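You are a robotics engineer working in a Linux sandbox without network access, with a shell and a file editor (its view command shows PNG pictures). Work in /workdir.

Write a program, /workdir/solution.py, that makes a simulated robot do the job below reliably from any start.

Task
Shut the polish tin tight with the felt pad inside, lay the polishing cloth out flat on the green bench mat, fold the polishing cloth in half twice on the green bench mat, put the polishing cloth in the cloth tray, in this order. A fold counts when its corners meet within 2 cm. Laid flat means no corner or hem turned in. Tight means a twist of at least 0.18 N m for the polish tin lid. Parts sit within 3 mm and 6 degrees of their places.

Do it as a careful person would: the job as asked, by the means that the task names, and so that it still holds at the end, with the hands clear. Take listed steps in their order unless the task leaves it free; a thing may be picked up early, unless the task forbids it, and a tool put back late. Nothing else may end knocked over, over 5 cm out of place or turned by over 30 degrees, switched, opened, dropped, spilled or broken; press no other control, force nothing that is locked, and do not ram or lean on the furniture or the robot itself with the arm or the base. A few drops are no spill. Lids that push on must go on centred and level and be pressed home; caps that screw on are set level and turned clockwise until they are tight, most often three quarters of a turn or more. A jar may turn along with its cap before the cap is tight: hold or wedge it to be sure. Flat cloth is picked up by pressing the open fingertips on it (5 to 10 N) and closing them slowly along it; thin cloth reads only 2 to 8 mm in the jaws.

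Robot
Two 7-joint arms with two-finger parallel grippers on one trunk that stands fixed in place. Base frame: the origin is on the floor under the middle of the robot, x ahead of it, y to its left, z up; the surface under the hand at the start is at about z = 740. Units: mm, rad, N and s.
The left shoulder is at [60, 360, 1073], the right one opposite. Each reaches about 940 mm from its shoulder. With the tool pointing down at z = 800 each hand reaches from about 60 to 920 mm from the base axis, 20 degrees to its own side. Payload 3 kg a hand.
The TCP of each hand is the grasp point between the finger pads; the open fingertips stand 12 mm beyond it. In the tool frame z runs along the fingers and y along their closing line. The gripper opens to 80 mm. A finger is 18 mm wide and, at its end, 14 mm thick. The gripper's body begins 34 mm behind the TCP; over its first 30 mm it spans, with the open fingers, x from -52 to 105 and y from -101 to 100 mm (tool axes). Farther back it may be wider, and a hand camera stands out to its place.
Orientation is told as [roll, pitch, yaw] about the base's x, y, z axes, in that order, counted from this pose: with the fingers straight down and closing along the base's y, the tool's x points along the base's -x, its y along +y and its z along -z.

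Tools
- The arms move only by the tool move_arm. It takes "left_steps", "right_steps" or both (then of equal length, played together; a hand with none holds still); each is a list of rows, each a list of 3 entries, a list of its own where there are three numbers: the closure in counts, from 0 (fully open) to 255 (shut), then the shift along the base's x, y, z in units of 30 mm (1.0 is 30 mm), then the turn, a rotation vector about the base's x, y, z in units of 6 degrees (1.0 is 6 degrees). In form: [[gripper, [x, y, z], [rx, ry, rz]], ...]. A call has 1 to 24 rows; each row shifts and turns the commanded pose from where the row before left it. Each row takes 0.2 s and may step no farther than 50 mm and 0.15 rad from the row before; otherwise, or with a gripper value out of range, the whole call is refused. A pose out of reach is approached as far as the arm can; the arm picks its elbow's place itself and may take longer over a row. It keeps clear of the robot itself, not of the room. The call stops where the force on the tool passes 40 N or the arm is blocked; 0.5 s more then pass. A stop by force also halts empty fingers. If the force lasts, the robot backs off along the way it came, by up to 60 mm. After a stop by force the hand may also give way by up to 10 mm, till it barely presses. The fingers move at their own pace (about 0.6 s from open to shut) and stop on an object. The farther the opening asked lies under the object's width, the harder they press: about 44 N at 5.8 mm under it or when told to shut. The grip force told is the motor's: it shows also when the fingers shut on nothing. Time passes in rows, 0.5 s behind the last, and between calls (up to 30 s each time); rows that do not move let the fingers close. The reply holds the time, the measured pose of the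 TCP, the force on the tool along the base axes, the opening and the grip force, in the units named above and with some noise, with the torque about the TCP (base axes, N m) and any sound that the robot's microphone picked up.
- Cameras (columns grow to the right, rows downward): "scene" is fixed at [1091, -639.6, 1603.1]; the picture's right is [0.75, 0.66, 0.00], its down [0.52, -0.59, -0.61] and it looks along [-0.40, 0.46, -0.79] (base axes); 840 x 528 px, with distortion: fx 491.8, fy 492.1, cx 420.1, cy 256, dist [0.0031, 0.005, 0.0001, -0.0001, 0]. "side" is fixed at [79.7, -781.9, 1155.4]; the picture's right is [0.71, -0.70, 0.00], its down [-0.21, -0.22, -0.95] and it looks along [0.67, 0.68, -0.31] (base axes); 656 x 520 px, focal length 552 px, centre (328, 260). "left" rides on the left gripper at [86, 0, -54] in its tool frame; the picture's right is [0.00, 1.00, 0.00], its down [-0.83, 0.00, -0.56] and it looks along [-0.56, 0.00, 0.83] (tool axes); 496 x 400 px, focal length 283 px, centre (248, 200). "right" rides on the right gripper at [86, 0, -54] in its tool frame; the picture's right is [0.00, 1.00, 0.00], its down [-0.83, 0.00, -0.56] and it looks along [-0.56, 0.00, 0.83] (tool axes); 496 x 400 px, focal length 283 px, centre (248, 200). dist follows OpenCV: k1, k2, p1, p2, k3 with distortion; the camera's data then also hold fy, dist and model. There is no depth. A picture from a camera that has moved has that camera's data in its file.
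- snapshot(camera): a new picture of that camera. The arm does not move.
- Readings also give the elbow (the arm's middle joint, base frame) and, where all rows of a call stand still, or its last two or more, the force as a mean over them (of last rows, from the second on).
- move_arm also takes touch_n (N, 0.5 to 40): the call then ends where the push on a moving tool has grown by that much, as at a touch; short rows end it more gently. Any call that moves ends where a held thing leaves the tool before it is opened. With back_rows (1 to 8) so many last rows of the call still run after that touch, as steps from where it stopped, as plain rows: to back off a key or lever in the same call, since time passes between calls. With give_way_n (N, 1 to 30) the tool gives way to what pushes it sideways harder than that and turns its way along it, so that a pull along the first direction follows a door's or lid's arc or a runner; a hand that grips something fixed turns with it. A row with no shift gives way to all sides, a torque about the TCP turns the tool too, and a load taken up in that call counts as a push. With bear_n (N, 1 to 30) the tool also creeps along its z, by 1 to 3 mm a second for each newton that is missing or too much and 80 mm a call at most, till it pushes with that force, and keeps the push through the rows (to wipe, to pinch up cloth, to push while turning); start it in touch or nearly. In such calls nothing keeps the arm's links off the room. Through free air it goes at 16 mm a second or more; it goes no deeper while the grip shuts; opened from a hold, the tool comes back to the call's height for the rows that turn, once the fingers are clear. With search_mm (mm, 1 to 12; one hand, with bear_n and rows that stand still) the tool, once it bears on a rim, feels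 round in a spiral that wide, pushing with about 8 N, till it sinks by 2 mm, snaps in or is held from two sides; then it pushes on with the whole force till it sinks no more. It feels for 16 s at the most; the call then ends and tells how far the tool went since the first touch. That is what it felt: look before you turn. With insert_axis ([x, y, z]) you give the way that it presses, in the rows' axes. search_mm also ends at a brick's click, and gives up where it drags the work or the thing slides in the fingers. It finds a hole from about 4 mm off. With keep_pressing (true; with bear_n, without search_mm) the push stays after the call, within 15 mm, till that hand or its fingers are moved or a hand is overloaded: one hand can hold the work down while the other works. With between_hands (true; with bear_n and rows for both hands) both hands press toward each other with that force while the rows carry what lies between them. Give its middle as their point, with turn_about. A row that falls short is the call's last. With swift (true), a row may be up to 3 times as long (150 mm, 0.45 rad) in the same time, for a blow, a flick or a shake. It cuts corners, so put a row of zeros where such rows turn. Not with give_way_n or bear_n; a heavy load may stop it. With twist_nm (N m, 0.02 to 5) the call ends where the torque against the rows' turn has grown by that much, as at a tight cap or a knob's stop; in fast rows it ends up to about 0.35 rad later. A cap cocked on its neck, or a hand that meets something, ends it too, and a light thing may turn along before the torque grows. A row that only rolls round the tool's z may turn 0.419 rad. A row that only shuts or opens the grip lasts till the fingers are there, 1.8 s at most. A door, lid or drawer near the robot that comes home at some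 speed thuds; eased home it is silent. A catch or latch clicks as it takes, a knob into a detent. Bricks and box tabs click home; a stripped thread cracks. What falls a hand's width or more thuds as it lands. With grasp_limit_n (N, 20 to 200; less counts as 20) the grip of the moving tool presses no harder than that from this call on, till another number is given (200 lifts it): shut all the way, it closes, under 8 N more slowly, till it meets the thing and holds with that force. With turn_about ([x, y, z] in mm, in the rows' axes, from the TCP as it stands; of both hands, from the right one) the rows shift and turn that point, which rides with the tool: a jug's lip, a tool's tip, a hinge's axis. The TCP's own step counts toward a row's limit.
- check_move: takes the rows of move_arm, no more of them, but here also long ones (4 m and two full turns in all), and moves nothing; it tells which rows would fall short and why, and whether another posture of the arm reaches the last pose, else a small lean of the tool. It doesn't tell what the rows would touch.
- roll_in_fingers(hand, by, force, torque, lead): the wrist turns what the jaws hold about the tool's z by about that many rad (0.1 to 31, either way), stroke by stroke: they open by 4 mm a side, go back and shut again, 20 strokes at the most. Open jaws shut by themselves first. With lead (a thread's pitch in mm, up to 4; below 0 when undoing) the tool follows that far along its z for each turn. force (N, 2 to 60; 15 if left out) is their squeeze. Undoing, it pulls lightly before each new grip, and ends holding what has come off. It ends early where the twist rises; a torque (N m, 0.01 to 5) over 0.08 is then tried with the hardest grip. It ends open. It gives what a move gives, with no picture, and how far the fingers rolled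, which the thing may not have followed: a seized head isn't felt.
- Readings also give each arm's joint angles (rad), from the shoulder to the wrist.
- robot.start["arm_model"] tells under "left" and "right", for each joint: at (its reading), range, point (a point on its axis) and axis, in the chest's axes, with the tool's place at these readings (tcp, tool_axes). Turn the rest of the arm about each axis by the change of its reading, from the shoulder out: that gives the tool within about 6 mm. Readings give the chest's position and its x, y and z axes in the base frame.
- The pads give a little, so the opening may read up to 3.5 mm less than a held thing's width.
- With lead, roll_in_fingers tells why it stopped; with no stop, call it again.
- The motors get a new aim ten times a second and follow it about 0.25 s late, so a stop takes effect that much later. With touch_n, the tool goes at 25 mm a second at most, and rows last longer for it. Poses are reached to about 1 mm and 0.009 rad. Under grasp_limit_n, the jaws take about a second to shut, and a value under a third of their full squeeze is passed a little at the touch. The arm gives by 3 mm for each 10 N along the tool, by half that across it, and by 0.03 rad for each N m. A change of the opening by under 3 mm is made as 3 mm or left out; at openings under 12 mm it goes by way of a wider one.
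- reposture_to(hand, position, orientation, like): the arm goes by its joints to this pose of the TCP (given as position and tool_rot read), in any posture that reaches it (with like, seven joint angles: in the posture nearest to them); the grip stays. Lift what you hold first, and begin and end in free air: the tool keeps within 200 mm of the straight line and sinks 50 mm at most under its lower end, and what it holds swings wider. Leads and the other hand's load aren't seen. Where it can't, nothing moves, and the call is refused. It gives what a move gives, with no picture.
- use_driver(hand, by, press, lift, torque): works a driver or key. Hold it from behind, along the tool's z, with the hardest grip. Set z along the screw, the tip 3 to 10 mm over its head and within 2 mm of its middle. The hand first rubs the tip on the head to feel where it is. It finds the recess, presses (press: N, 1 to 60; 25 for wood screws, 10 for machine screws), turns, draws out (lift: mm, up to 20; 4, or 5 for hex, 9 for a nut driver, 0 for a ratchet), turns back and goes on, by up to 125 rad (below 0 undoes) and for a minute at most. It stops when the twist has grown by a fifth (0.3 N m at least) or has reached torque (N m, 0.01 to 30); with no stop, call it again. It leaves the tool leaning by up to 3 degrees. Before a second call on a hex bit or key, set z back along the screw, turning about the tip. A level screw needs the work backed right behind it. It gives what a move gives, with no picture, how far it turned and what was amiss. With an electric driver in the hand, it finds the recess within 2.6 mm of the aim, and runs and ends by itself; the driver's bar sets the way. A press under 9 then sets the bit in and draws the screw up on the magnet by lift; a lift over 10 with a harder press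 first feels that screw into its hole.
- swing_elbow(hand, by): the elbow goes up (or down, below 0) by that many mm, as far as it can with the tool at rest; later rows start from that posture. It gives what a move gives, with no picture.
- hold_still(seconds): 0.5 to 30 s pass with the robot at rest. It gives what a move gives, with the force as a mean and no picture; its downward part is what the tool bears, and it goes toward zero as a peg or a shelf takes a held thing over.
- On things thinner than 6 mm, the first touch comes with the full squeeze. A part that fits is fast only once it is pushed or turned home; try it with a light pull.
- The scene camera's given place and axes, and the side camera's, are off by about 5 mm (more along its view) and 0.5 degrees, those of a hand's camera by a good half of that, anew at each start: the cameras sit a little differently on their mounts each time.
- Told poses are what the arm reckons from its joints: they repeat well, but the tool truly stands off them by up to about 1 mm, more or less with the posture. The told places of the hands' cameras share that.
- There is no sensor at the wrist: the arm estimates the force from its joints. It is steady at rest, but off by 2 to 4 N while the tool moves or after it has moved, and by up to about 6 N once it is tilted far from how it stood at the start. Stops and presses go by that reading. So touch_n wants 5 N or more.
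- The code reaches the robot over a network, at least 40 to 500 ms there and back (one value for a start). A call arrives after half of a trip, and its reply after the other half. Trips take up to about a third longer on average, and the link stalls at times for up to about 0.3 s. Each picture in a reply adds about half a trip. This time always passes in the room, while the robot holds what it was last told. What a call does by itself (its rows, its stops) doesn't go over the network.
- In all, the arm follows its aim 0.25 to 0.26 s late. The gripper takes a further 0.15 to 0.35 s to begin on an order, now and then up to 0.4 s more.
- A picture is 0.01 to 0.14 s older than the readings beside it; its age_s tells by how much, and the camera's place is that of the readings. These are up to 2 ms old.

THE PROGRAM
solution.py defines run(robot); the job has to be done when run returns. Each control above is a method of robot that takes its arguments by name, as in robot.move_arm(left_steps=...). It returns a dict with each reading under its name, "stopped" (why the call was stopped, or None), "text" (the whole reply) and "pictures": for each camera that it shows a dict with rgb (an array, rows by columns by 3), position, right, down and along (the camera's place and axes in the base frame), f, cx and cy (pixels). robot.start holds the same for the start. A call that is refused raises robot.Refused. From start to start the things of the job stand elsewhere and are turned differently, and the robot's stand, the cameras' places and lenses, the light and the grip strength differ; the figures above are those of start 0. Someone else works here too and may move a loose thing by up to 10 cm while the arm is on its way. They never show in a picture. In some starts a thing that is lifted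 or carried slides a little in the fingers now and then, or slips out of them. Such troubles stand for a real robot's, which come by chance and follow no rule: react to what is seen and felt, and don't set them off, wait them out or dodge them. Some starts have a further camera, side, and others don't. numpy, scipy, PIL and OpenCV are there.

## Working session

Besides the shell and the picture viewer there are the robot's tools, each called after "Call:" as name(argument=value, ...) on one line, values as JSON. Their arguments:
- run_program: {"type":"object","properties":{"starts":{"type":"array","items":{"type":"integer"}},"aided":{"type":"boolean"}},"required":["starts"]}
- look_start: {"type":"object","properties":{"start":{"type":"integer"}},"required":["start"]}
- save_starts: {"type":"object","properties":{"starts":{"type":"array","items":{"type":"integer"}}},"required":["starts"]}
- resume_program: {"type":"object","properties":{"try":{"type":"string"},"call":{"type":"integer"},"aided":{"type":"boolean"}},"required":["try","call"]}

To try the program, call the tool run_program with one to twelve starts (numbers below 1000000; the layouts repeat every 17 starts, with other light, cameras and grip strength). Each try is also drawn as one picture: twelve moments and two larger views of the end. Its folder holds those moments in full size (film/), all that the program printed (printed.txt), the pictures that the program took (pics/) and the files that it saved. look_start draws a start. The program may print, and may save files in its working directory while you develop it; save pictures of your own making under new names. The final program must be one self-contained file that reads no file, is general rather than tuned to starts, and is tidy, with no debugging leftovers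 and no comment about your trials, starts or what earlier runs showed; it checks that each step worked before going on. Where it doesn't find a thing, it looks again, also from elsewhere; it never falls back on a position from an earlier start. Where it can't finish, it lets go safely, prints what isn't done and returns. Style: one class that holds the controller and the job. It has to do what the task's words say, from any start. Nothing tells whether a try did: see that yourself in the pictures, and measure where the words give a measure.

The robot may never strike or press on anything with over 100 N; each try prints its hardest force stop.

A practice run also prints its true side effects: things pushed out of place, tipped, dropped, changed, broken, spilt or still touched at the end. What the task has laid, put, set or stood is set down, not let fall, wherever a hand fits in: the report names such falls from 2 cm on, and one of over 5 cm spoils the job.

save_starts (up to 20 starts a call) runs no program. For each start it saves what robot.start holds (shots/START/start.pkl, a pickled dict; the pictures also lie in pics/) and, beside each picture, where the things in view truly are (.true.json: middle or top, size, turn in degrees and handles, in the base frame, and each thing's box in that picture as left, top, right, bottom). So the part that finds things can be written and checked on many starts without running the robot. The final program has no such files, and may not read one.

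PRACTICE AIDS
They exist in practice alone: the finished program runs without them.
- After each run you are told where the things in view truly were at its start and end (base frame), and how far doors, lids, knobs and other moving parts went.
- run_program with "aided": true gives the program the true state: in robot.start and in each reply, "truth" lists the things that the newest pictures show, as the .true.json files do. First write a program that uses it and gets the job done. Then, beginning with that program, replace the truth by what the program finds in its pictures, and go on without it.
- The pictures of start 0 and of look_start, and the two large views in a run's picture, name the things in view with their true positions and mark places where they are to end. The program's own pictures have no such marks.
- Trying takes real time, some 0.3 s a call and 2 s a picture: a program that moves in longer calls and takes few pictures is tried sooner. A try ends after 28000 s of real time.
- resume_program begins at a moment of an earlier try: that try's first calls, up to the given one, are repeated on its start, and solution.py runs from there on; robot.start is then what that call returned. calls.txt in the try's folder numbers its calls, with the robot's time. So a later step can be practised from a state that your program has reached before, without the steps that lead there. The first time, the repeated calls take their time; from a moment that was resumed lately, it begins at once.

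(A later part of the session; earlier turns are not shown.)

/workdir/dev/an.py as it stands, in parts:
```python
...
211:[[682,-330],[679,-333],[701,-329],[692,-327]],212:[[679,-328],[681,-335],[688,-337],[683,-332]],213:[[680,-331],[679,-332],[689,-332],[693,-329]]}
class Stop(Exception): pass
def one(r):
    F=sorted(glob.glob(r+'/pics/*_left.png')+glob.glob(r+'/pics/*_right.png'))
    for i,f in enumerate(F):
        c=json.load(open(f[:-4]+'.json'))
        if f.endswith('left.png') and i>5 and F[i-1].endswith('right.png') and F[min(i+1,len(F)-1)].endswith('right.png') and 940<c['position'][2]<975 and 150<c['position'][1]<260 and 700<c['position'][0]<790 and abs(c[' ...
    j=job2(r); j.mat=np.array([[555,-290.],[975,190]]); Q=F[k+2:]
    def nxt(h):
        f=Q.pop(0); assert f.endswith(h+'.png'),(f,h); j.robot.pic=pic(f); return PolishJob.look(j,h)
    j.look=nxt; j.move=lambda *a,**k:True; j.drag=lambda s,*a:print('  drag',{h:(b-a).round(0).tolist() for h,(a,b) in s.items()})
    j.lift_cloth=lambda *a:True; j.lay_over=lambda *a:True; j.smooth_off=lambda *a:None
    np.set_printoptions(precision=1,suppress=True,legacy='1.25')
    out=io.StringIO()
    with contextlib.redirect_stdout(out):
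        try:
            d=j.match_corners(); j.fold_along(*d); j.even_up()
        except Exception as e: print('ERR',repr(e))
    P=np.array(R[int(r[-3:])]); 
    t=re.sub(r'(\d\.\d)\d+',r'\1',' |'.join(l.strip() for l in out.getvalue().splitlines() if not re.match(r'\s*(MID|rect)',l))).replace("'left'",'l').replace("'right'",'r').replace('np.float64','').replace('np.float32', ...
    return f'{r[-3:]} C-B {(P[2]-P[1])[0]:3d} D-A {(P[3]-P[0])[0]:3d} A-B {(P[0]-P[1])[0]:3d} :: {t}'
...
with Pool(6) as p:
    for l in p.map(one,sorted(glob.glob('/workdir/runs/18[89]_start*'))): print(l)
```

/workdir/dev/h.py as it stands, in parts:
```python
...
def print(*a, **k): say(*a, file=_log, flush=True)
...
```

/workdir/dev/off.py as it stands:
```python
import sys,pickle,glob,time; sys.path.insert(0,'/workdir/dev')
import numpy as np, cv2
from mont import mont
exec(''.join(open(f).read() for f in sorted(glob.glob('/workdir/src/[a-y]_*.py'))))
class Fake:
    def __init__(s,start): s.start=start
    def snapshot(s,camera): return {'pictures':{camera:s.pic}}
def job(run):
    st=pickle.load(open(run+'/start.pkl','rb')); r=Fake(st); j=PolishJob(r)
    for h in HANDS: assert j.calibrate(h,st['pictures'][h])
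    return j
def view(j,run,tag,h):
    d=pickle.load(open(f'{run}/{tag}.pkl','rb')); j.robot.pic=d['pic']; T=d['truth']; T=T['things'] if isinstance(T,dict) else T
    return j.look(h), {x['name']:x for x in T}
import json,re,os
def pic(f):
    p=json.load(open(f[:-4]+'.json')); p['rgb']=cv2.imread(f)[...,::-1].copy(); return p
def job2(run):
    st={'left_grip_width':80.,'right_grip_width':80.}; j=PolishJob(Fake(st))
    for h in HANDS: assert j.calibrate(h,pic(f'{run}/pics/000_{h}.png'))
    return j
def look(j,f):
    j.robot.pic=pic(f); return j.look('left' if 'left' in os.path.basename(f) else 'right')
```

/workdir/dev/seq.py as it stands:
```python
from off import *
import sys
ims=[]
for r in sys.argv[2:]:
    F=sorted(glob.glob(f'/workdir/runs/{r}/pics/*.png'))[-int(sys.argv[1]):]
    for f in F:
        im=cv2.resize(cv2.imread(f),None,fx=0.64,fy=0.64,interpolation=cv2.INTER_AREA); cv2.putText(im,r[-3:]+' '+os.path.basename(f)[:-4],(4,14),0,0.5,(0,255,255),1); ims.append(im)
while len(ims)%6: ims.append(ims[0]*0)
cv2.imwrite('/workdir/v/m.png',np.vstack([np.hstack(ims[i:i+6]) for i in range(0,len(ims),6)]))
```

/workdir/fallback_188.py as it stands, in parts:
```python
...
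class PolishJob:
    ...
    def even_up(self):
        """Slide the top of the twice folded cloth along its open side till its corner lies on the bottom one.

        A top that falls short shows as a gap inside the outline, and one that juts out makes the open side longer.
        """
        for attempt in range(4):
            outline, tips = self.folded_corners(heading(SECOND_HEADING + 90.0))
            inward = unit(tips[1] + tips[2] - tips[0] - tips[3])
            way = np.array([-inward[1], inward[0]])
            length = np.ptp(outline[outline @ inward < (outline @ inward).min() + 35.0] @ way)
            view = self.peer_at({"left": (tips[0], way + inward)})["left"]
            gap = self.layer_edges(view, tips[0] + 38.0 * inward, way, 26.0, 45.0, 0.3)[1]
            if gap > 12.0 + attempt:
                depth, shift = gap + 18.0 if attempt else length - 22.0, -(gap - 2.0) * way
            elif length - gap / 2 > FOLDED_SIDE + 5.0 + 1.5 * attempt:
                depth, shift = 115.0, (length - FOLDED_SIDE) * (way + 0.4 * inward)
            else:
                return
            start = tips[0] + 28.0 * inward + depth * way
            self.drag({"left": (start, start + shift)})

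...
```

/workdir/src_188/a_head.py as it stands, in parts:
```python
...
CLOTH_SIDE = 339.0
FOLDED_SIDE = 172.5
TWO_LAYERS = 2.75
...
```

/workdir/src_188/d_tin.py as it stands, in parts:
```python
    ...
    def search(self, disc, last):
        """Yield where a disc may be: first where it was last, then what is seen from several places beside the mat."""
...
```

```bash
cd /workdir; cat > dev/reg.py <<'E'
import glob,re,numpy as np
rows=[]
for r in sorted(glob.glob('/workdir/runs/1[78]?_start*')):
    try: t=open(r+'/log.txt').read()
    except: continue
    L=t.splitlines()
    k=[i for i,l in enumerate(L) if 'FOLD2' in l]
    if not k: continue
    head=L[:k[0]]
    e=[i for i,l in enumerate(head) if l.strip().startswith('edges')]
    if not e: continue
    ed=[float(x) for x in re.findall(r'-?\d+\.?\d*',head[e[-1]])]
    pins=[[float(x) for x in re.findall(r'\d+\.?\d*',l)] for l in head[e[-1]:] if 'pinched' in l]
    if not pins or len(pins[0])<2: continue
    def P(l): return np.array([[float(a),float(b)] for a,b in re.findall(r'[ABCD]\((-?\d+),(-?\d+)',l)])
    p=P(L[k[0]]); q=P(L[k[-1]])
    if len(p)<4: continue
    m=re.search(r'WIPE1 (\S*)',t)
    st=min(ed[0]+ed[1],ed[2]+ed[3])-max(ed[0],ed[2])
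    rows.append((r.split('/')[-1],m.group(1) if m else '',len(e),st,pins[0][0],pins[0][1],len(pins),(p[2]-p[1])[0],(p[3]-p[0])[0],(q[2]-q[1])[0],(q[3]-q[0])[0]))
import collections
G=collections.defaultdict(list)
for x in rows: G[(x[0][:3],x[1])].append(x[2:])
for k,v in G.items(): print(k,len(v),np.median(np.array(v),0).round(1))
X=np.array([x[2:] for x in rows if abs(x[7])<25 and abs(x[8])<25]); print(len(X)); np.set_printoptions(precision=2,suppress=True)
y=(X[:,5]+X[:,6])/2
print('corr with inner', [round(np.corrcoef(X[:,i],y)[0,1],2) for i in range(5)])
for i,name,bins in ((1,'stagger',[0,11.5,13,14.5,30]),(2,'left',[0,3.5,4.2,4.8,5.5,20]),(3,'right',[0,1.2,4,7,8.5,20]),(0,'peers',[0,1.5,5])):
    print(name,[(a,int(((X[:,i]>=a)&(X[:,i]<b)).sum()),round(y[(X[:,i]>=a)&(X[:,i]<b)].mean(),1)) for a,b in zip(bins,bins[1:])])
E
python dev/reg.py 2>&1 | sed 's/np.float64//g'
```

```text
('170', '24.0') 6 [ 1.  12.1  4.2  2.   1.  10.   5.5 13.   8.5]
('170', '48.0') 6 [ 1.  12.9  5.   2.3  1.  17.   6.5 19.   9. ]
('172', '22.0') 6 [ 1.  12.6  4.2  2.2  1.   7.5  9.5 11.  10.5]
('172', '8.0') 6 [ 1.  13.2  4.2  5.2  1.   5.5  6.  10.5 10.5]
('178', '1') 3 [ 3.  -2.   2.1  2.2  1.  11.  -7.  13.  -4. ]
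('178', '0') 5 [ 1.  15.   6.1  2.3  1.   7.   9.  10.   7. ]
('178', '2') 4 [  1.   18.8   3.3   2.1   1.  -13.   -5.5  -7.   -3. ]
('180', 'HEM_0.3,TENS1.0,CORN18.0') 2 [ 1.5 12.8  3.9  2.2  1.   9.   3.  11.5 11. ]
('180', 'HEM_0.3,TENS4.5,CORN18.0') 2 [ 1.  11.8  5.6 10.2  1.  10.5 14.  13.5 14. ]
('180', 'HEM_3.8,TENS4.5,CORN18.0') 2 [ 1.  12.9  5.2  1.8  1.   4.5  4.5 14.  15. ]
('180', 'HEM_0.3,TENS1.0,CORN24.0') 2 [ 1.  13.6  4.4  5.5  1.   4.5 11.5  5.5 14.5]
('180', 'HEM_0.3,TENS4.5,CORN24.0') 2 [ 1.  13.8  4.4  8.4  1.   2.5  7.   4.5 18. ]
('180', 'HEM_3.8,TENS4.5,CORN24.0') 2 [ 1.  11.8  5.2  6.1  1.  10.   9.5 15.5 15.5]
('181', 'TENS-1.5,CORN6.0') 3 [ 1.  13.8  4.1  2.1  1.   5.   5.   6.   4. ]
('181', 'TENS-4.5,CORN6.0') 3 [ 1.  12.8  4.2  2.1  1.   7.  15.  11.  16. ]
('181', 'TENS-1.5,CORN9.0') 3 [ 1.  12.   4.1  2.1  1.   8.  11.  10.  12. ]
('181', 'TENS-4.5,CORN9.0') 3 [ 1.  12.   3.9  1.9  1.   9.  11.  14.  10. ]
('184', 'RIGH1.5') 4 [ 1.  12.4  5.6  8.4  1.   4.5 11.   7.   6. ]
('184', 'RIGH8.5') 4 [ 1.  12.5  3.8  3.6  1.  -3.   4.5  4.5 13.5]
('184', 'RIGH5.0') 3 [ 1.  13.2  4.3  2.1  1.   7.   2.  11.  13. ]
('185', 'RIGH1.5') 6 [ 1.  12.2  4.   5.4  1.   6.   8.5 10.   8. ]
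('185', 'RIGH-1.0') 6 [ 1.  13.2  4.1  7.5  1.   6.   8.5  8.   9. ]
('187', 'TWO_20.0') 4 [ 1.  12.6  4.5  8.4  2.  10.  12.  14.   6. ]
('187', 'TWO_2.75') 7 [ 1.  13.5  4.5  7.4  1.   8.   9.  12.   8. ]
92
corr with inner [(-0.06), (-0.26), (0.38), (0.22), (0.02)]
stagger [(0, 7, (5.9)), (11.5, 35, (8.7)), (13, 37, (6.9)), (14.5, 12, (2.3))]
left [(0, 9, (1.3)), (3.5, 25, (6.6)), (4.2, 38, (7.2)), (4.8, 3, (7.3)), (5.5, 17, (9.5))]
right [(0, 4, (5.0)), (1.2, 47, (6.2)), (4, 7, (7.1)), (7, 17, (6.8)), (8.5, 17, (9.4))]
peers [(0, 86, (6.9)), (1.5, 6, (6.2))]
```

Call:
run_program(starts=[214,215,216,217,218,219,220,221,222,223,224,225])

```text
start 214: the program ran to its end; ended at 491 s after 226 calls; force stops 0; side effects: none; picture: runs/190_start214/film.png
truly, at the start (base frame, mm): polish tin middle [641.0, 261.0, 760.0], turned -126.0 degrees; felt pad middle [688.0, 371.0, 746.0], turned -117.0 degrees; polish tin lid middle [797.0, 219.0, 746.0], turned -83.0 degrees; polishing cloth middle [765.0, -29.0, 759.0], its own corners [[660.0, 30.0, 745.0], [696.0, -147.0, 745.0], [853.0, -96.0, 745.0], [822.0, 88.0, 745.0]], 33% lying open; green bench mat top [765.0, -50.0, 744.0], turned -90.0 degrees; cloth tray top [765.0, -415.0, 744.0], turned -90.0 degrees
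truly, at the end (base frame, mm): polish tin middle [746.0, 243.0, 760.0], turned -149.0 degrees; felt pad middle [747.0, 243.0, 773.0], turned -141.0 degrees; polish tin lid middle [746.0, 243.0, 776.0], turned -112.0 degrees; polishing cloth middle [760.0, -415.0, 749.0], its own corners [[678.0, -333.0, 750.0], [677.0, -334.0, 746.0], [689.0, -332.0, 747.0], [684.0, -330.0, 749.0]], 25% lying open; green bench mat top [765.0, -50.0, 744.0], turned -90.0 degrees; cloth tray top [765.0, -415.0, 744.0], turned -90.0 degrees; cloth tray middle [765.0, -415.0, 755.0], turned -90.0 degrees

start 215: the program ran to its end; ended at 455 s after 242 calls; force stops 2, the hardest at 40 N; side effects: none; picture: runs/190_start215/film.png
truly, at the start (base frame, mm): polish tin middle [745.0, 230.0, 760.0], turned -119.0 degrees; felt pad middle [833.0, 360.0, 746.0], turned -63.0 degrees; polish tin lid middle [849.0, 232.0, 746.0], turned -77.0 degrees; polishing cloth middle [765.0, -29.0, 759.0], its own corners [[660.0, 30.0, 745.0], [696.0, -147.0, 745.0], [853.0, -97.0, 745.0], [822.0, 87.0, 745.0]], 33% lying open; green bench mat top [765.0, -50.0, 744.0], turned -90.0 degrees; cloth tray top [765.0, -415.0, 744.0], turned -90.0 degrees; cloth tray middle [765.0, -415.0, 755.0], turned -90.0 degrees
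truly, at the end (base frame, mm): polish tin middle [760.0, 226.0, 760.0], turned -143.0 degrees; felt pad middle [761.0, 225.0, 773.0], turned -87.0 degrees; polish tin lid middle [760.0, 226.0, 776.0], turned -109.0 degrees; polishing cloth middle [763.0, -416.0, 749.0], its own corners [[692.0, -326.0, 750.0], [689.0, -329.0, 746.0], [697.0, -327.0, 747.0], [694.0, -326.0, 748.0]], 26% lying open; green bench mat top [765.0, -50.0, 744.0], turned -90.0 degrees; cloth tray top [765.0, -415.0, 744.0], turned -90.0 degrees; cloth tray middle [765.0, -415.0, 755.0], turned -90.0 degrees

start 216: the program ran to its end; ended at 482 s after 230 calls; force stops 1, the hardest at 40 N; side effects: none; picture: runs/190_start216/film.png
truly, at the start (base frame, mm): polish tin middle [654.0, 242.0, 760.0], turned -108.0 degrees; felt pad middle [736.0, 303.0, 746.0], turned -108.0 degrees; polish tin lid middle [850.0, 252.0, 746.0], turned -105.0 degrees; polishing cloth middle [765.0, -29.0, 759.0], its own corners [[660.0, 30.0, 745.0], [696.0, -147.0, 745.0], [853.0, -97.0, 745.0], [822.0, 87.0, 745.0]], 33% lying open; green bench mat top [765.0, -50.0, 744.0], turned -90.0 degrees; cloth tray top [765.0, -415.0, 744.0], turned -90.0 degrees; cloth tray middle [765.0, -415.0, 755.0], turned -90.0 degrees
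truly, at the end (base frame, mm): polish tin middle [668.0, 234.0, 760.0], turned 173.0 degrees; felt pad middle [669.0, 233.0, 773.0], turned 172.0 degrees; polish tin lid middle [668.0, 234.0, 776.0], turned 167.0 degrees; polishing cloth middle [763.0, -418.0, 749.0], its own corners [[680.0, -328.0, 750.0], [680.0, -339.0, 746.0], [696.0, -337.0, 747.0], [686.0, -333.0, 748.0]], 25% lying open; green bench mat top [765.0, -50.0, 744.0], turned -90.0 degrees; cloth tray top [765.0, -415.0, 744.0], turned -90.0 degrees; cloth tray middle [765.0, -415.0, 755.0], turned -90.0 degrees

start 217: the program ran to its end; ended at 469 s after 272 calls; force stops 1, the hardest at 40 N; side effects: none; picture: runs/190_start217/film.png
truly, at the start (base frame, mm): polish tin middle [729.0, 239.0, 760.0], turned -95.0 degrees; felt pad middle [846.0, 340.0, 746.0], turned -59.0 degrees; polish tin lid middle [824.0, 233.0, 746.0], turned -81.0 degrees; polishing cloth middle [765.0, -29.0, 759.0], its own corners [[660.0, 30.0, 745.0], [696.0, -147.0, 745.0], [853.0, -97.0, 745.0], [822.0, 87.0, 745.0]], 33% lying open; green bench mat top [765.0, -50.0, 744.0], turned -90.0 degrees; cloth tray top [765.0, -415.0, 744.0], turned -90.0 degrees; cloth tray middle [765.0, -415.0, 755.0], turned -90.0 degrees
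truly, at the end (base frame, mm): polish tin middle [755.0, 224.0, 760.0], turned -158.0 degrees; felt pad middle [756.0, 223.0, 773.0], turned -122.0 degrees; polish tin lid middle [755.0, 224.0, 776.0], turned -164.0 degrees; polishing cloth middle [763.0, -417.0, 749.0], its own corners [[683.0, -331.0, 750.0], [679.0, -340.0, 745.0], [688.0, -340.0, 747.0], [683.0, -331.0, 748.0]], 26% lying open; green bench mat top [765.0, -50.0, 744.0], turned -90.0 degrees; cloth tray top [765.0, -415.0, 744.0], turned -90.0 degrees; cloth tray middle [765.0, -415.0, 755.0], turned -90.0 degrees

start 218: the program ran to its end; ended at 381 s after 212 calls; force stops 2, the hardest at 40 N; side effects: none; picture: runs/190_start218/film.png
truly, at the start (base frame, mm): polish tin middle [645.0, 238.0, 760.0], turned -65.0 degrees; felt pad middle [679.0, 353.0, 746.0], turned -54.0 degrees; polish tin lid middle [832.0, 255.0, 746.0], turned -79.0 degrees; polishing cloth middle [765.0, -29.0, 759.0], its own corners [[660.0, 30.0, 745.0], [696.0, -147.0, 745.0], [853.0, -96.0, 745.0], [822.0, 88.0, 745.0]], 33% lying open; green bench mat top [765.0, -50.0, 744.0], turned -90.0 degrees; cloth tray top [765.0, -415.0, 744.0], turned -90.0 degrees; cloth tray middle [765.0, -415.0, 755.0], turned -90.0 degrees
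truly, at the end (base frame, mm): polish tin middle [657.0, 230.0, 760.0], turned -97.0 degrees; felt pad middle [658.0, 230.0, 773.0], turned -87.0 degrees; polish tin lid middle [657.0, 230.0, 776.0], turned -121.0 degrees; polishing cloth middle [761.0, -417.0, 749.0], its own corners [[679.0, -335.0, 750.0], [679.0, -334.0, 746.0], [692.0, -332.0, 747.0], [692.0, -330.0, 748.0]], 25% lying open; green bench mat top [765.0, -50.0, 744.0], turned -90.0 degrees; cloth tray top [765.0, -415.0, 744.0], turned -90.0 degrees; cloth tray middle [765.0, -415.0, 755.0], turned -90.0 degrees

start 219: the program ran to its end; ended at 444 s after 236 calls; force stops 0; side effects: none; picture: runs/190_start219/film.png
truly, at the start (base frame, mm): polish tin middle [726.0, 248.0, 760.0], turned -79.0 degrees; felt pad middle [793.0, 366.0, 746.0], turned -71.0 degrees; polish tin lid middle [855.0, 244.0, 746.0], turned -110.0 degrees; polishing cloth middle [765.0, -29.0, 759.0], its own corners [[660.0, 30.0, 745.0], [696.0, -147.0, 745.0], [853.0, -96.0, 745.0], [822.0, 88.0, 745.0]], 33% lying open; green bench mat top [765.0, -50.0, 744.0], turned -90.0 degrees; cloth tray top [765.0, -415.0, 744.0], turned -90.0 degrees
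truly, at the end (base frame, mm): polish tin middle [742.0, 242.0, 760.0], turned -105.0 degrees; felt pad middle [743.0, 240.0, 773.0], turned -97.0 degrees; polish tin lid middle [742.0, 242.0, 776.0], turned -142.0 degrees; polishing cloth middle [763.0, -416.0, 749.0], its own corners [[682.0, -329.0, 750.0], [677.0, -338.0, 746.0], [693.0, -335.0, 747.0], [688.0, -332.0, 748.0]], 25% lying open; green bench mat top [765.0, -50.0, 744.0], turned -90.0 degrees; cloth tray top [765.0, -415.0, 744.0], turned -90.0 degrees; cloth tray middle [765.0, -415.0, 755.0], turned -90.0 degrees

start 220: the program ran to its end; ended at 424 s after 237 calls; force stops 1, the hardest at 40 N; side effects: none; picture: runs/190_start220/film.png
truly, at the start (base frame, mm): polish tin middle [696.0, 284.0, 760.0], turned -88.0 degrees; felt pad middle [760.0, 358.0, 746.0], turned -83.0 degrees; polish tin lid middle [804.0, 241.0, 746.0], turned -113.0 degrees; polishing cloth middle [765.0, -29.0, 759.0], its own corners [[660.0, 30.0, 745.0], [696.0, -147.0, 745.0], [853.0, -96.0, 745.0], [822.0, 88.0, 745.0]], 33% lying open; green bench mat top [765.0, -50.0, 744.0], turned -90.0 degrees; cloth tray top [765.0, -415.0, 744.0], turned -90.0 degrees; cloth tray middle [765.0, -415.0, 755.0], turned -90.0 degrees
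truly, at the end (base frame, mm): polish tin middle [706.0, 286.0, 760.0], turned -103.0 degrees; felt pad middle [706.0, 287.0, 773.0], turned -99.0 degrees; polish tin lid middle [706.0, 286.0, 776.0], turned -132.0 degrees; polishing cloth middle [761.0, -414.0, 750.0], its own corners [[680.0, -330.0, 750.0], [677.0, -335.0, 746.0], [687.0, -334.0, 747.0], [687.0, -329.0, 748.0]], 27% lying open; green bench mat top [765.0, -50.0, 744.0], turned -90.0 degrees; cloth tray top [765.0, -415.0, 744.0], turned -90.0 degrees; cloth tray middle [765.0, -415.0, 755.0], turned -90.0 degrees

start 221: the program ran to its end; ended at 455 s after 230 calls; force stops 0; side effects: none; picture: runs/190_start221/film.png
truly, at the start (base frame, mm): polish tin middle [674.0, 251.0, 760.0], turned -78.0 degrees; felt pad middle [795.0, 379.0, 746.0], turned -65.0 degrees; polish tin lid middle [816.0, 240.0, 746.0], turned -101.0 degrees; polishing cloth middle [765.0, -29.0, 759.0], its own corners [[660.0, 30.0, 745.0], [696.0, -147.0, 745.0], [853.0, -96.0, 745.0], [822.0, 88.0, 745.0]], 33% lying open; green bench mat top [765.0, -50.0, 744.0], turned -90.0 degrees; cloth tray top [765.0, -415.0, 744.0], turned -90.0 degrees
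truly, at the end (base frame, mm): polish tin middle [698.0, 245.0, 760.0], turned -120.0 degrees; felt pad middle [699.0, 243.0, 773.0], turned -108.0 degrees; polish tin lid middle [698.0, 245.0, 776.0], turned -152.0 degrees; polishing cloth middle [762.0, -417.0, 749.0], its own corners [[680.0, -330.0, 749.0], [677.0, -337.0, 746.0], [689.0, -336.0, 747.0], [694.0, -330.0, 748.0]], 27% lying open; green bench mat top [765.0, -50.0, 744.0], turned -90.0 degrees; cloth tray top [765.0, -415.0, 744.0], turned -90.0 degrees; cloth tray middle [765.0, -415.0, 755.0], turned -90.0 degrees

start 222: the program ran to its end; ended at 450 s after 235 calls; force stops 1, the hardest at 40 N; side effects: none; picture: runs/190_start222/film.png
truly, at the start (base frame, mm): polish tin middle [687.0, 235.0, 760.0], turned -112.0 degrees; felt pad middle [807.0, 321.0, 746.0], turned -122.0 degrees; polish tin lid middle [805.0, 237.0, 746.0], turned -76.0 degrees; polishing cloth middle [765.0, -29.0, 759.0], its own corners [[660.0, 30.0, 745.0], [696.0, -147.0, 745.0], [853.0, -96.0, 745.0], [822.0, 88.0, 745.0]], 33% lying open; green bench mat top [765.0, -50.0, 744.0], turned -90.0 degrees; cloth tray top [765.0, -415.0, 744.0], turned -90.0 degrees; cloth tray middle [765.0, -415.0, 755.0], turned -90.0 degrees
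truly, at the end (base frame, mm): polish tin middle [706.0, 231.0, 760.0], turned -131.0 degrees; felt pad middle [708.0, 230.0, 773.0], turned -141.0 degrees; polish tin lid middle [706.0, 231.0, 776.0], turned -103.0 degrees; polishing cloth middle [761.0, -419.0, 749.0], its own corners [[678.0, -330.0, 750.0], [676.0, -346.0, 746.0], [694.0, -337.0, 746.0], [681.0, -333.0, 748.0]], 26% lying open; green bench mat top [765.0, -50.0, 744.0], turned -90.0 degrees; cloth tray top [765.0, -415.0, 744.0], turned -90.0 degrees; cloth tray middle [765.0, -415.0, 755.0], turned -90.0 degrees

start 223: the program ran to its end; ended at 540 s after 248 calls; force stops 2, the hardest at 40 N; side effects: none; picture: runs/190_start223/film.png
truly, at the start (base frame, mm): polish tin middle [633.0, 240.0, 760.0], turned -107.0 degrees; felt pad middle [719.0, 247.0, 746.0], turned -114.0 degrees; polish tin lid middle [827.0, 230.0, 746.0], turned -102.0 degrees; polishing cloth middle [765.0, -29.0, 759.0], its own corners [[660.0, 30.0, 745.0], [696.0, -147.0, 745.0], [853.0, -97.0, 745.0], [822.0, 87.0, 745.0]], 33% lying open; green bench mat top [765.0, -50.0, 744.0], turned -90.0 degrees; cloth tray top [765.0, -415.0, 744.0], turned -90.0 degrees
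truly, at the end (base frame, mm): polish tin middle [656.0, 299.0, 760.0], turned -119.0 degrees; felt pad middle [658.0, 299.0, 773.0], turned -122.0 degrees; polish tin lid middle [656.0, 299.0, 776.0], turned -113.0 degrees; polishing cloth middle [762.0, -415.0, 749.0], its own corners [[682.0, -335.0, 750.0], [675.0, -341.0, 745.0], [685.0, -326.0, 746.0], [690.0, -328.0, 748.0]], 27% lying open; green bench mat top [765.0, -50.0, 744.0], turned -90.0 degrees; cloth tray top [765.0, -415.0, 744.0], turned -90.0 degrees; cloth tray middle [765.0, -415.0, 755.0], turned -90.0 degrees

start 224: the program ran to its end; ended at 506 s after 248 calls; force stops 1, the hardest at 40 N; side effects: none; picture: runs/190_start224/film.png
truly, at the start (base frame, mm): polish tin middle [674.0, 214.0, 760.0], turned -89.0 degrees; felt pad middle [747.0, 285.0, 746.0], turned -83.0 degrees; polish tin lid middle [827.0, 219.0, 746.0], turned -91.0 degrees; polishing cloth middle [765.0, -29.0, 759.0], its own corners [[660.0, 30.0, 745.0], [696.0, -147.0, 745.0], [853.0, -97.0, 745.0], [822.0, 87.0, 745.0]], 33% lying open; green bench mat top [765.0, -50.0, 744.0], turned -90.0 degrees; cloth tray top [765.0, -415.0, 744.0], turned -90.0 degrees; cloth tray middle [765.0, -415.0, 755.0], turned -90.0 degrees
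truly, at the end (base frame, mm): polish tin middle [693.0, 210.0, 760.0], turned -116.0 degrees; felt pad middle [693.0, 210.0, 773.0], turned -109.0 degrees; polish tin lid middle [693.0, 210.0, 776.0], turned -123.0 degrees; polishing cloth middle [761.0, -419.0, 750.0], its own corners [[679.0, -327.0, 747.0], [682.0, -336.0, 746.0], [691.0, -345.0, 747.0], [685.0, -329.0, 745.0]], 25% lying open; green bench mat top [765.0, -50.0, 744.0], turned -90.0 degrees; cloth tray top [765.0, -415.0, 744.0], turned -90.0 degrees; cloth tray middle [765.0, -415.0, 755.0], turned -90.0 degrees

start 225: the program ran to its end; ended at 450 s after 210 calls; force stops 0; side effects: none; picture: runs/190_start225/film.png
truly, at the start (base frame, mm): polish tin middle [658.0, 248.0, 760.0], turned -102.0 degrees; felt pad middle [732.0, 352.0, 746.0], turned -63.0 degrees; polish tin lid middle [756.0, 230.0, 746.0], turned -118.0 degrees; polishing cloth middle [765.0, -29.0, 759.0], its own corners [[660.0, 30.0, 745.0], [696.0, -147.0, 745.0], [853.0, -96.0, 745.0], [822.0, 88.0, 745.0]], 33% lying open; green bench mat top [765.0, -50.0, 744.0], turned -90.0 degrees; cloth tray top [765.0, -415.0, 744.0], turned -90.0 degrees; cloth tray middle [765.0, -415.0, 755.0], turned -90.0 degrees
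truly, at the end (base frame, mm): polish tin middle [672.0, 245.0, 760.0], turned -173.0 degrees; felt pad middle [673.0, 243.0, 773.0], turned -134.0 degrees; polish tin lid middle [672.0, 245.0, 776.0], turned 163.0 degrees; polishing cloth middle [763.0, -419.0, 749.0], its own corners [[676.0, -327.0, 747.0], [682.0, -340.0, 746.0], [700.0, -339.0, 746.0], [691.0, -329.0, 746.0]], 26% lying open; green bench mat top [765.0, -50.0, 744.0], turned -90.0 degrees; cloth tray top [765.0, -415.0, 744.0], turned -90.0 degrees; cloth tray middle [765.0, -415.0, 755.0], turned -90.0 degrees
```

```bash
cd /workdir; python - <<'E'
import numpy as np, itertools
R={214:[[678,-333,750],[677,-334,746],[689,-332,747],[684,-330,749]],
215:[[692,-326,750],[689,-329,746],[697,-327,747],[694,-326,748]],
216:[[680,-328,750],[680,-339,746],[696,-337,747],[686,-333,748]],
217:[[683,-331,750],[679,-340,745],[688,-340,747],[683,-331,748]],
218:[[679,-335,750],[679,-334,746],[692,-332,747],[692,-330,748]],
219:[[682,-329,750],[677,-338,746],[693,-335,747],[688,-332,748]],
220:[[680,-330,750],[677,-335,746],[687,-334,747],[687,-329,748]],
221:[[680,-330,749],[677,-337,746],[689,-336,747],[694,-330,748]],
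222:[[678,-330,750],[676,-346,746],[694,-337,746],[681,-333,748]],
223:[[682,-335,750],[675,-341,745],[685,-326,746],[690,-328,748]],
224:[[679,-327,747],[682,-336,746],[691,-345,747],[685,-329,745]],
225:[[676,-327,747],[682,-340,746],[700,-339,746],[691,-329,746]]}
for k,P in R.items():
    P=np.array(P,float); d=lambda i,j: np.linalg.norm(P[i]-P[j])
    print(k, round(max(d(i,j) for i,j in itertools.combinations(range(4),2)),1), 'AD %.1f BC %.1f | AB %.1f DC %.1f | AC %.1f BD %.1f'%(d(0,3),d(1,2),d(0,1),d(3,2),d(0,2),d(1,3)))
E
for r in runs/190_*; do echo $r "$(cat $r/printed.txt | head -5)"; done
cd dev; sed -i "s#18\[89\]_start#190_start#; s#^class Stop#R.update({214:[[678,-333],[677,-334],[689,-332],[684,-330]],215:[[692,-326],[689,-329],[697,-327],[694,-326]],216:[[680,-328],[680,-339],[696,-337],[686,-333]],217:[[683,-331],[679,-340],[688,-340],[683,-331]],218:[[679,-335],[679,-334],[692,-332],[692,-330]],219:[[682,-329],[677,-338],[693,-335],[688,-332]],220:[[680,-330],[677,-335],[687,-334],[687,-329]],221:[[680,-330],[677,-337],[689,-336],[694,-330]],222:[[678,-330],[676,-346],[694,-337],[681,-333]],223:[[682,-335],[675,-341],[685,-326],[690,-328]],224:[[679,-327],[682,-336],[691,-345],[685,-329]],225:[[676,-327],[682,-340],[700,-339],[691,-329]]})\nclass Stop#" an.py; timeout 100 python an.py | sed -E 's/match aside.*\|edges/edges/'; python seq.py 12 190_start222 190_start223 190_start224 190_start225
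```

```text
214 12.2 AD 6.8 BC 12.2 | AB 4.2 DC 5.7 | AC 11.4 BD 8.6
215 8.3 AD 2.8 BC 8.3 | AB 5.8 DC 3.3 | AC 5.9 BD 6.2
216 18.6 AD 8.1 BC 16.2 | AB 11.7 DC 10.8 | AC 18.6 BD 8.7
217 11.0 AD 2.0 BC 9.2 | AB 11.0 DC 10.3 | AC 10.7 BD 10.3
218 14.1 AD 14.1 BC 13.2 | AB 4.1 DC 2.2 | AC 13.7 BD 13.7
219 16.3 AD 7.0 BC 16.3 | AB 11.0 DC 5.9 | AC 12.9 BD 12.7
220 11.8 AD 7.3 BC 10.1 | AB 7.1 DC 5.1 | AC 8.6 BD 11.8
221 18.5 AD 14.0 BC 12.1 | AB 8.2 DC 7.9 | AC 11.0 BD 18.5
222 20.1 AD 4.7 BC 20.1 | AB 16.6 DC 13.7 | AC 17.9 BD 14.1
223 20.1 AD 10.8 BC 18.1 | AB 10.5 DC 5.7 | AC 10.3 BD 20.1
224 21.6 AD 6.6 BC 12.8 | AB 9.5 DC 17.2 | AC 21.6 BD 7.7
225 26.9 AD 15.2 BC 18.0 | AB 14.4 DC 13.5 | AC 26.9 BD 14.2
runs/190_start214 
runs/190_start215 
runs/190_start216 
runs/190_start217 
runs/190_start218 
runs/190_start219 
runs/190_start220 
runs/190_start221 
runs/190_start222 
runs/190_start223 
runs/190_start224 
runs/190_start225 
214 C-B  12 D-A   6 A-B   1 :: edges [-10.2  14.8 -13.   17.2] |even length 183.1 gap 0.0 |drag {l: [10.0, -6.0]} |even length 173.8 gap 0.0
215 C-B   8 D-A   2 A-B   3 :: edges [-10.3  14.5 -12.   17. ] |even length 186.3 gap 0.0 |drag {l: [13.0, -7.0]} |even length 173.2 gap 7.0
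216 C-B  16 D-A   6 A-B   0 :: edges [-10.2  13.2 -12.8  16.5] |even length 184.6 gap 0.0 |drag {l: [12.0, -6.0]} |even length 174.7 gap 0.0
217 C-B   9 D-A   0 A-B   4 :: edges [ -9.7  12.2 -12.5  15. ] |even length 193.1 gap 0.0 |drag {l: [20.0, -10.0]} |even length 174.2 gap 7.2
218 C-B  13 D-A  13 A-B   0 :: edges [-10.3  14.  -12.1  16.8] |even length 173.4 gap 4.2
219 C-B  16 D-A   6 A-B   5 :: edges [ -8.8  13.2 -11.7  16. ] |even length 181.1 gap 0.0 |drag {l: [8.0, -4.0]} |even length 176.2 gap 6.2
220 C-B  10 D-A   7 A-B   3 :: edges [-11.   13.2 -13.   16.8] |even length 185.2 gap 0.0 |drag {l: [12.0, -7.0]} |even length 173.2 gap 5.2
221 C-B  12 D-A  14 A-B   3 :: edges [-11.9  12.8 -13.2  16.2] |even length 177.9 gap 7.2
222 C-B  18 D-A   3 A-B   2 :: edges [ -8.9  11.  -12.4  15. ] |even length 188.6 gap 0.0 |drag {l: [15.0, -8.0]} |even length 175.9 gap 6.0
223 C-B  10 D-A   8 A-B   7 :: edges [-6.9 12.8 -7.1 14.2] |even length 185.5 gap 0.0 |drag {l: [13.0, -6.0]} |even length 174.1 gap 0.0
224 C-B   9 D-A   6 A-B  -3 :: edges [ -7.4  12.8 -10.2  15.8] |even length 175.4 gap 0.0
225 C-B  18 D-A  15 A-B  -6 :: edges [ -9.5  15.5 -12.3  18.2] |even length 174.7 gap 0.0
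```

View /workdir/v/m.png

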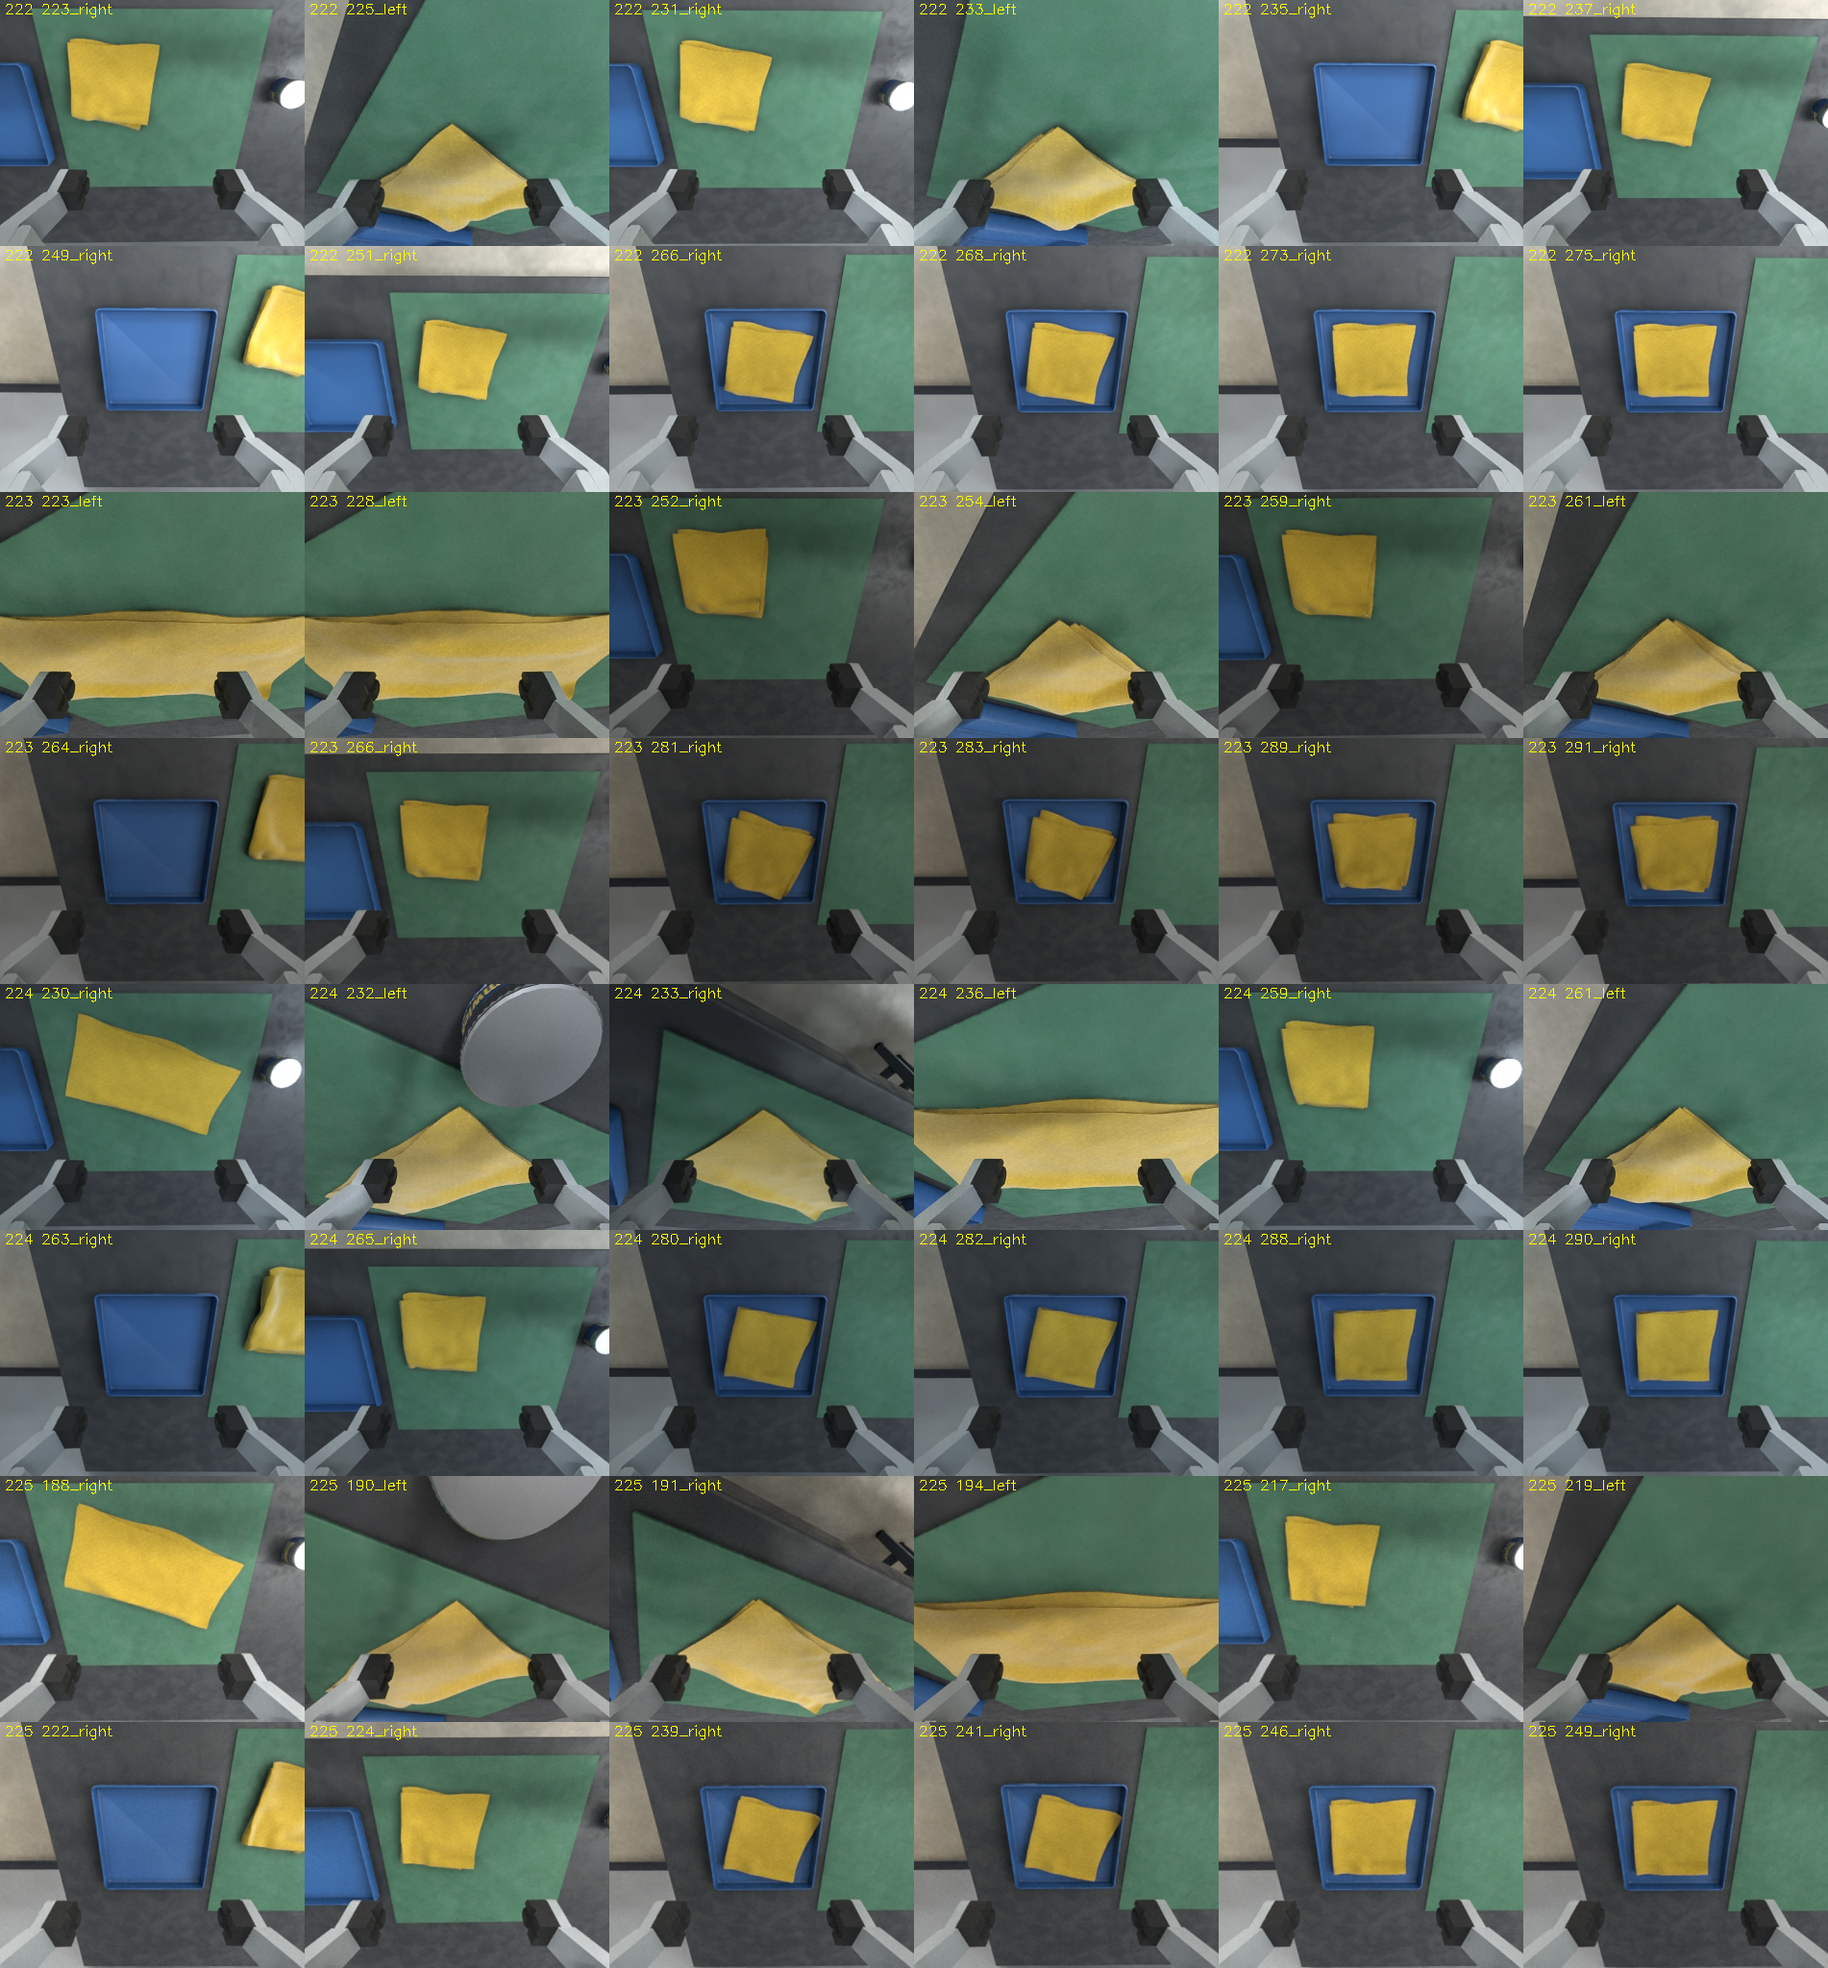

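```bash
cd /workdir/dev; python - <<'E'
import re,numpy as np,itertools
s=open('an.py').read()
exec(s[s.index('R={'):s.index('class Stop')])
K=sorted(R); X=np.array([R[k] for k in K],float); X=np.dstack([X,np.tile([750,746,746.7,748],(len(K),1))])
print('mean rel B',(X-X[:,1:2]).mean(0).round(1)[:,:2].tolist(),'sd',(X-X[:,1:2]).std(0).round(1)[:,:2].tolist())
def mx(Y): return np.max([np.linalg.norm(Y[:,i]-Y[:,j],axis=1) for i,j in itertools.combinations(range(4),2)],0)
def soft(m): return (1/(1+np.exp(-(m-20)/1.0))).sum().round(1)
nud=np.array([k in (190,200,203,206,208,224,225,211,212,214,216,223) for k in K]); first=np.array([k in (190,200,203,206,208,224,225) for k in K])
for name,sel in (('none',first&False),('first',first),('any0',nud)):
  for dx in (-2,0,2):
    out=[]
    for dy in (0,-2,-3,-4,-5,-6):
        Y=X.copy(); Y[:,[0,3],:2]+=[dx,dy]; Y[sel,0,:2]+=[5,-1]; Y[sel,3,:2]+=[2,0]; m=mx(Y); out.append(f'{dy}: {m.mean():.1f}/{(m>=20).sum()}/{soft(m)}')
    print(name,dx,' | '.join(out))
E
```

```text
mean rel B [[2.7, 5.9], [0.0, 0.0], [11.1, 3.0], [8.7, 6.5]] sd [[4.7, 4.1], [0.0, 0.0], [4.1, 4.4], [5.8, 3.2]]
none -2 0: 15.9/6/5.4 | -2: 15.5/5/4.9 | -3: 15.4/5/4.7 | -4: 15.3/5/4.6 | -5: 15.3/4/4.5 | -6: 15.4/4/4.5
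none 0 0: 15.7/6/6.4 | -2: 15.3/6/5.4 | -3: 15.1/5/5.1 | -4: 15.1/5/4.9 | -5: 15.0/5/4.8 | -6: 15.0/5/4.9
none 2 0: 15.9/10/8.5 | -2: 15.4/8/7.4 | -3: 15.3/7/7.0 | -4: 15.2/7/6.8 | -5: 15.1/7/6.6 | -6: 15.1/7/6.6
first -2 0: 15.3/6/5.0 | -2: 15.0/5/4.3 | -3: 14.9/5/4.2 | -4: 14.8/5/4.1 | -5: 14.8/5/4.1 | -6: 14.8/5/4.1
first 0 0: 15.3/5/6.0 | -2: 14.9/5/5.0 | -3: 14.7/5/4.8 | -4: 14.6/5/4.6 | -5: 14.6/5/4.5 | -6: 14.6/4/4.5
first 2 0: 15.8/9/7.7 | -2: 15.2/7/6.7 | -3: 15.1/6/6.3 | -4: 14.9/6/6.1 | -5: 14.8/6/5.9 | -6: 14.8/6/5.9
any0 -2 0: 15.1/5/4.7 | -2: 14.7/5/4.0 | -3: 14.6/5/3.9 | -4: 14.5/5/3.9 | -5: 14.5/5/3.9 | -6: 14.6/5/3.9
any0 0 0: 15.2/6/6.2 | -2: 14.8/6/5.3 | -3: 14.6/5/5.0 | -4: 14.6/5/4.8 | -5: 14.5/5/4.6 | -6: 14.5/4/4.5
any0 2 0: 15.7/9/7.8 | -2: 15.2/7/7.0 | -3: 15.0/7/6.7 | -4: 14.9/7/6.5 | -5: 14.8/7/6.4 | -6: 14.8/7/6.3
```

```bash
cd /workdir; sed -i 's/^SECOND_PINCH_ASIDE = .*/SECOND_PINCH_ASIDE = {"left": 1.0, "right": 2.5}/; s/^FOLDED_SIDE = 172.5/FOLDED_SIDE = 174.0/' src/a_head.py; sed -i 's/FOLDED_SIDE + 5.0 + 1.5 \* attempt/FOLDED_SIDE + 3.5 + 1.5 * attempt/' src/*.py; bash dev/final.sh; diff solution.py fallback_188.py
```

```text
undefined set() set()
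unused ['__init__']
1033 solution.py
41c41
< FOLDED_SIDE = 174.0
---
> FOLDED_SIDE = 172.5
49c49
< SECOND_PINCH_ASIDE = {"left": 1.0, "right": 2.5}
---
> SECOND_PINCH_ASIDE = {"left": -1.0, "right": 0.5}
911c911
<             elif length - gap / 2 > FOLDED_SIDE + 3.5 + 1.5 * attempt:
---
>             elif length - gap / 2 > FOLDED_SIDE + 5.0 + 1.5 * attempt:
```

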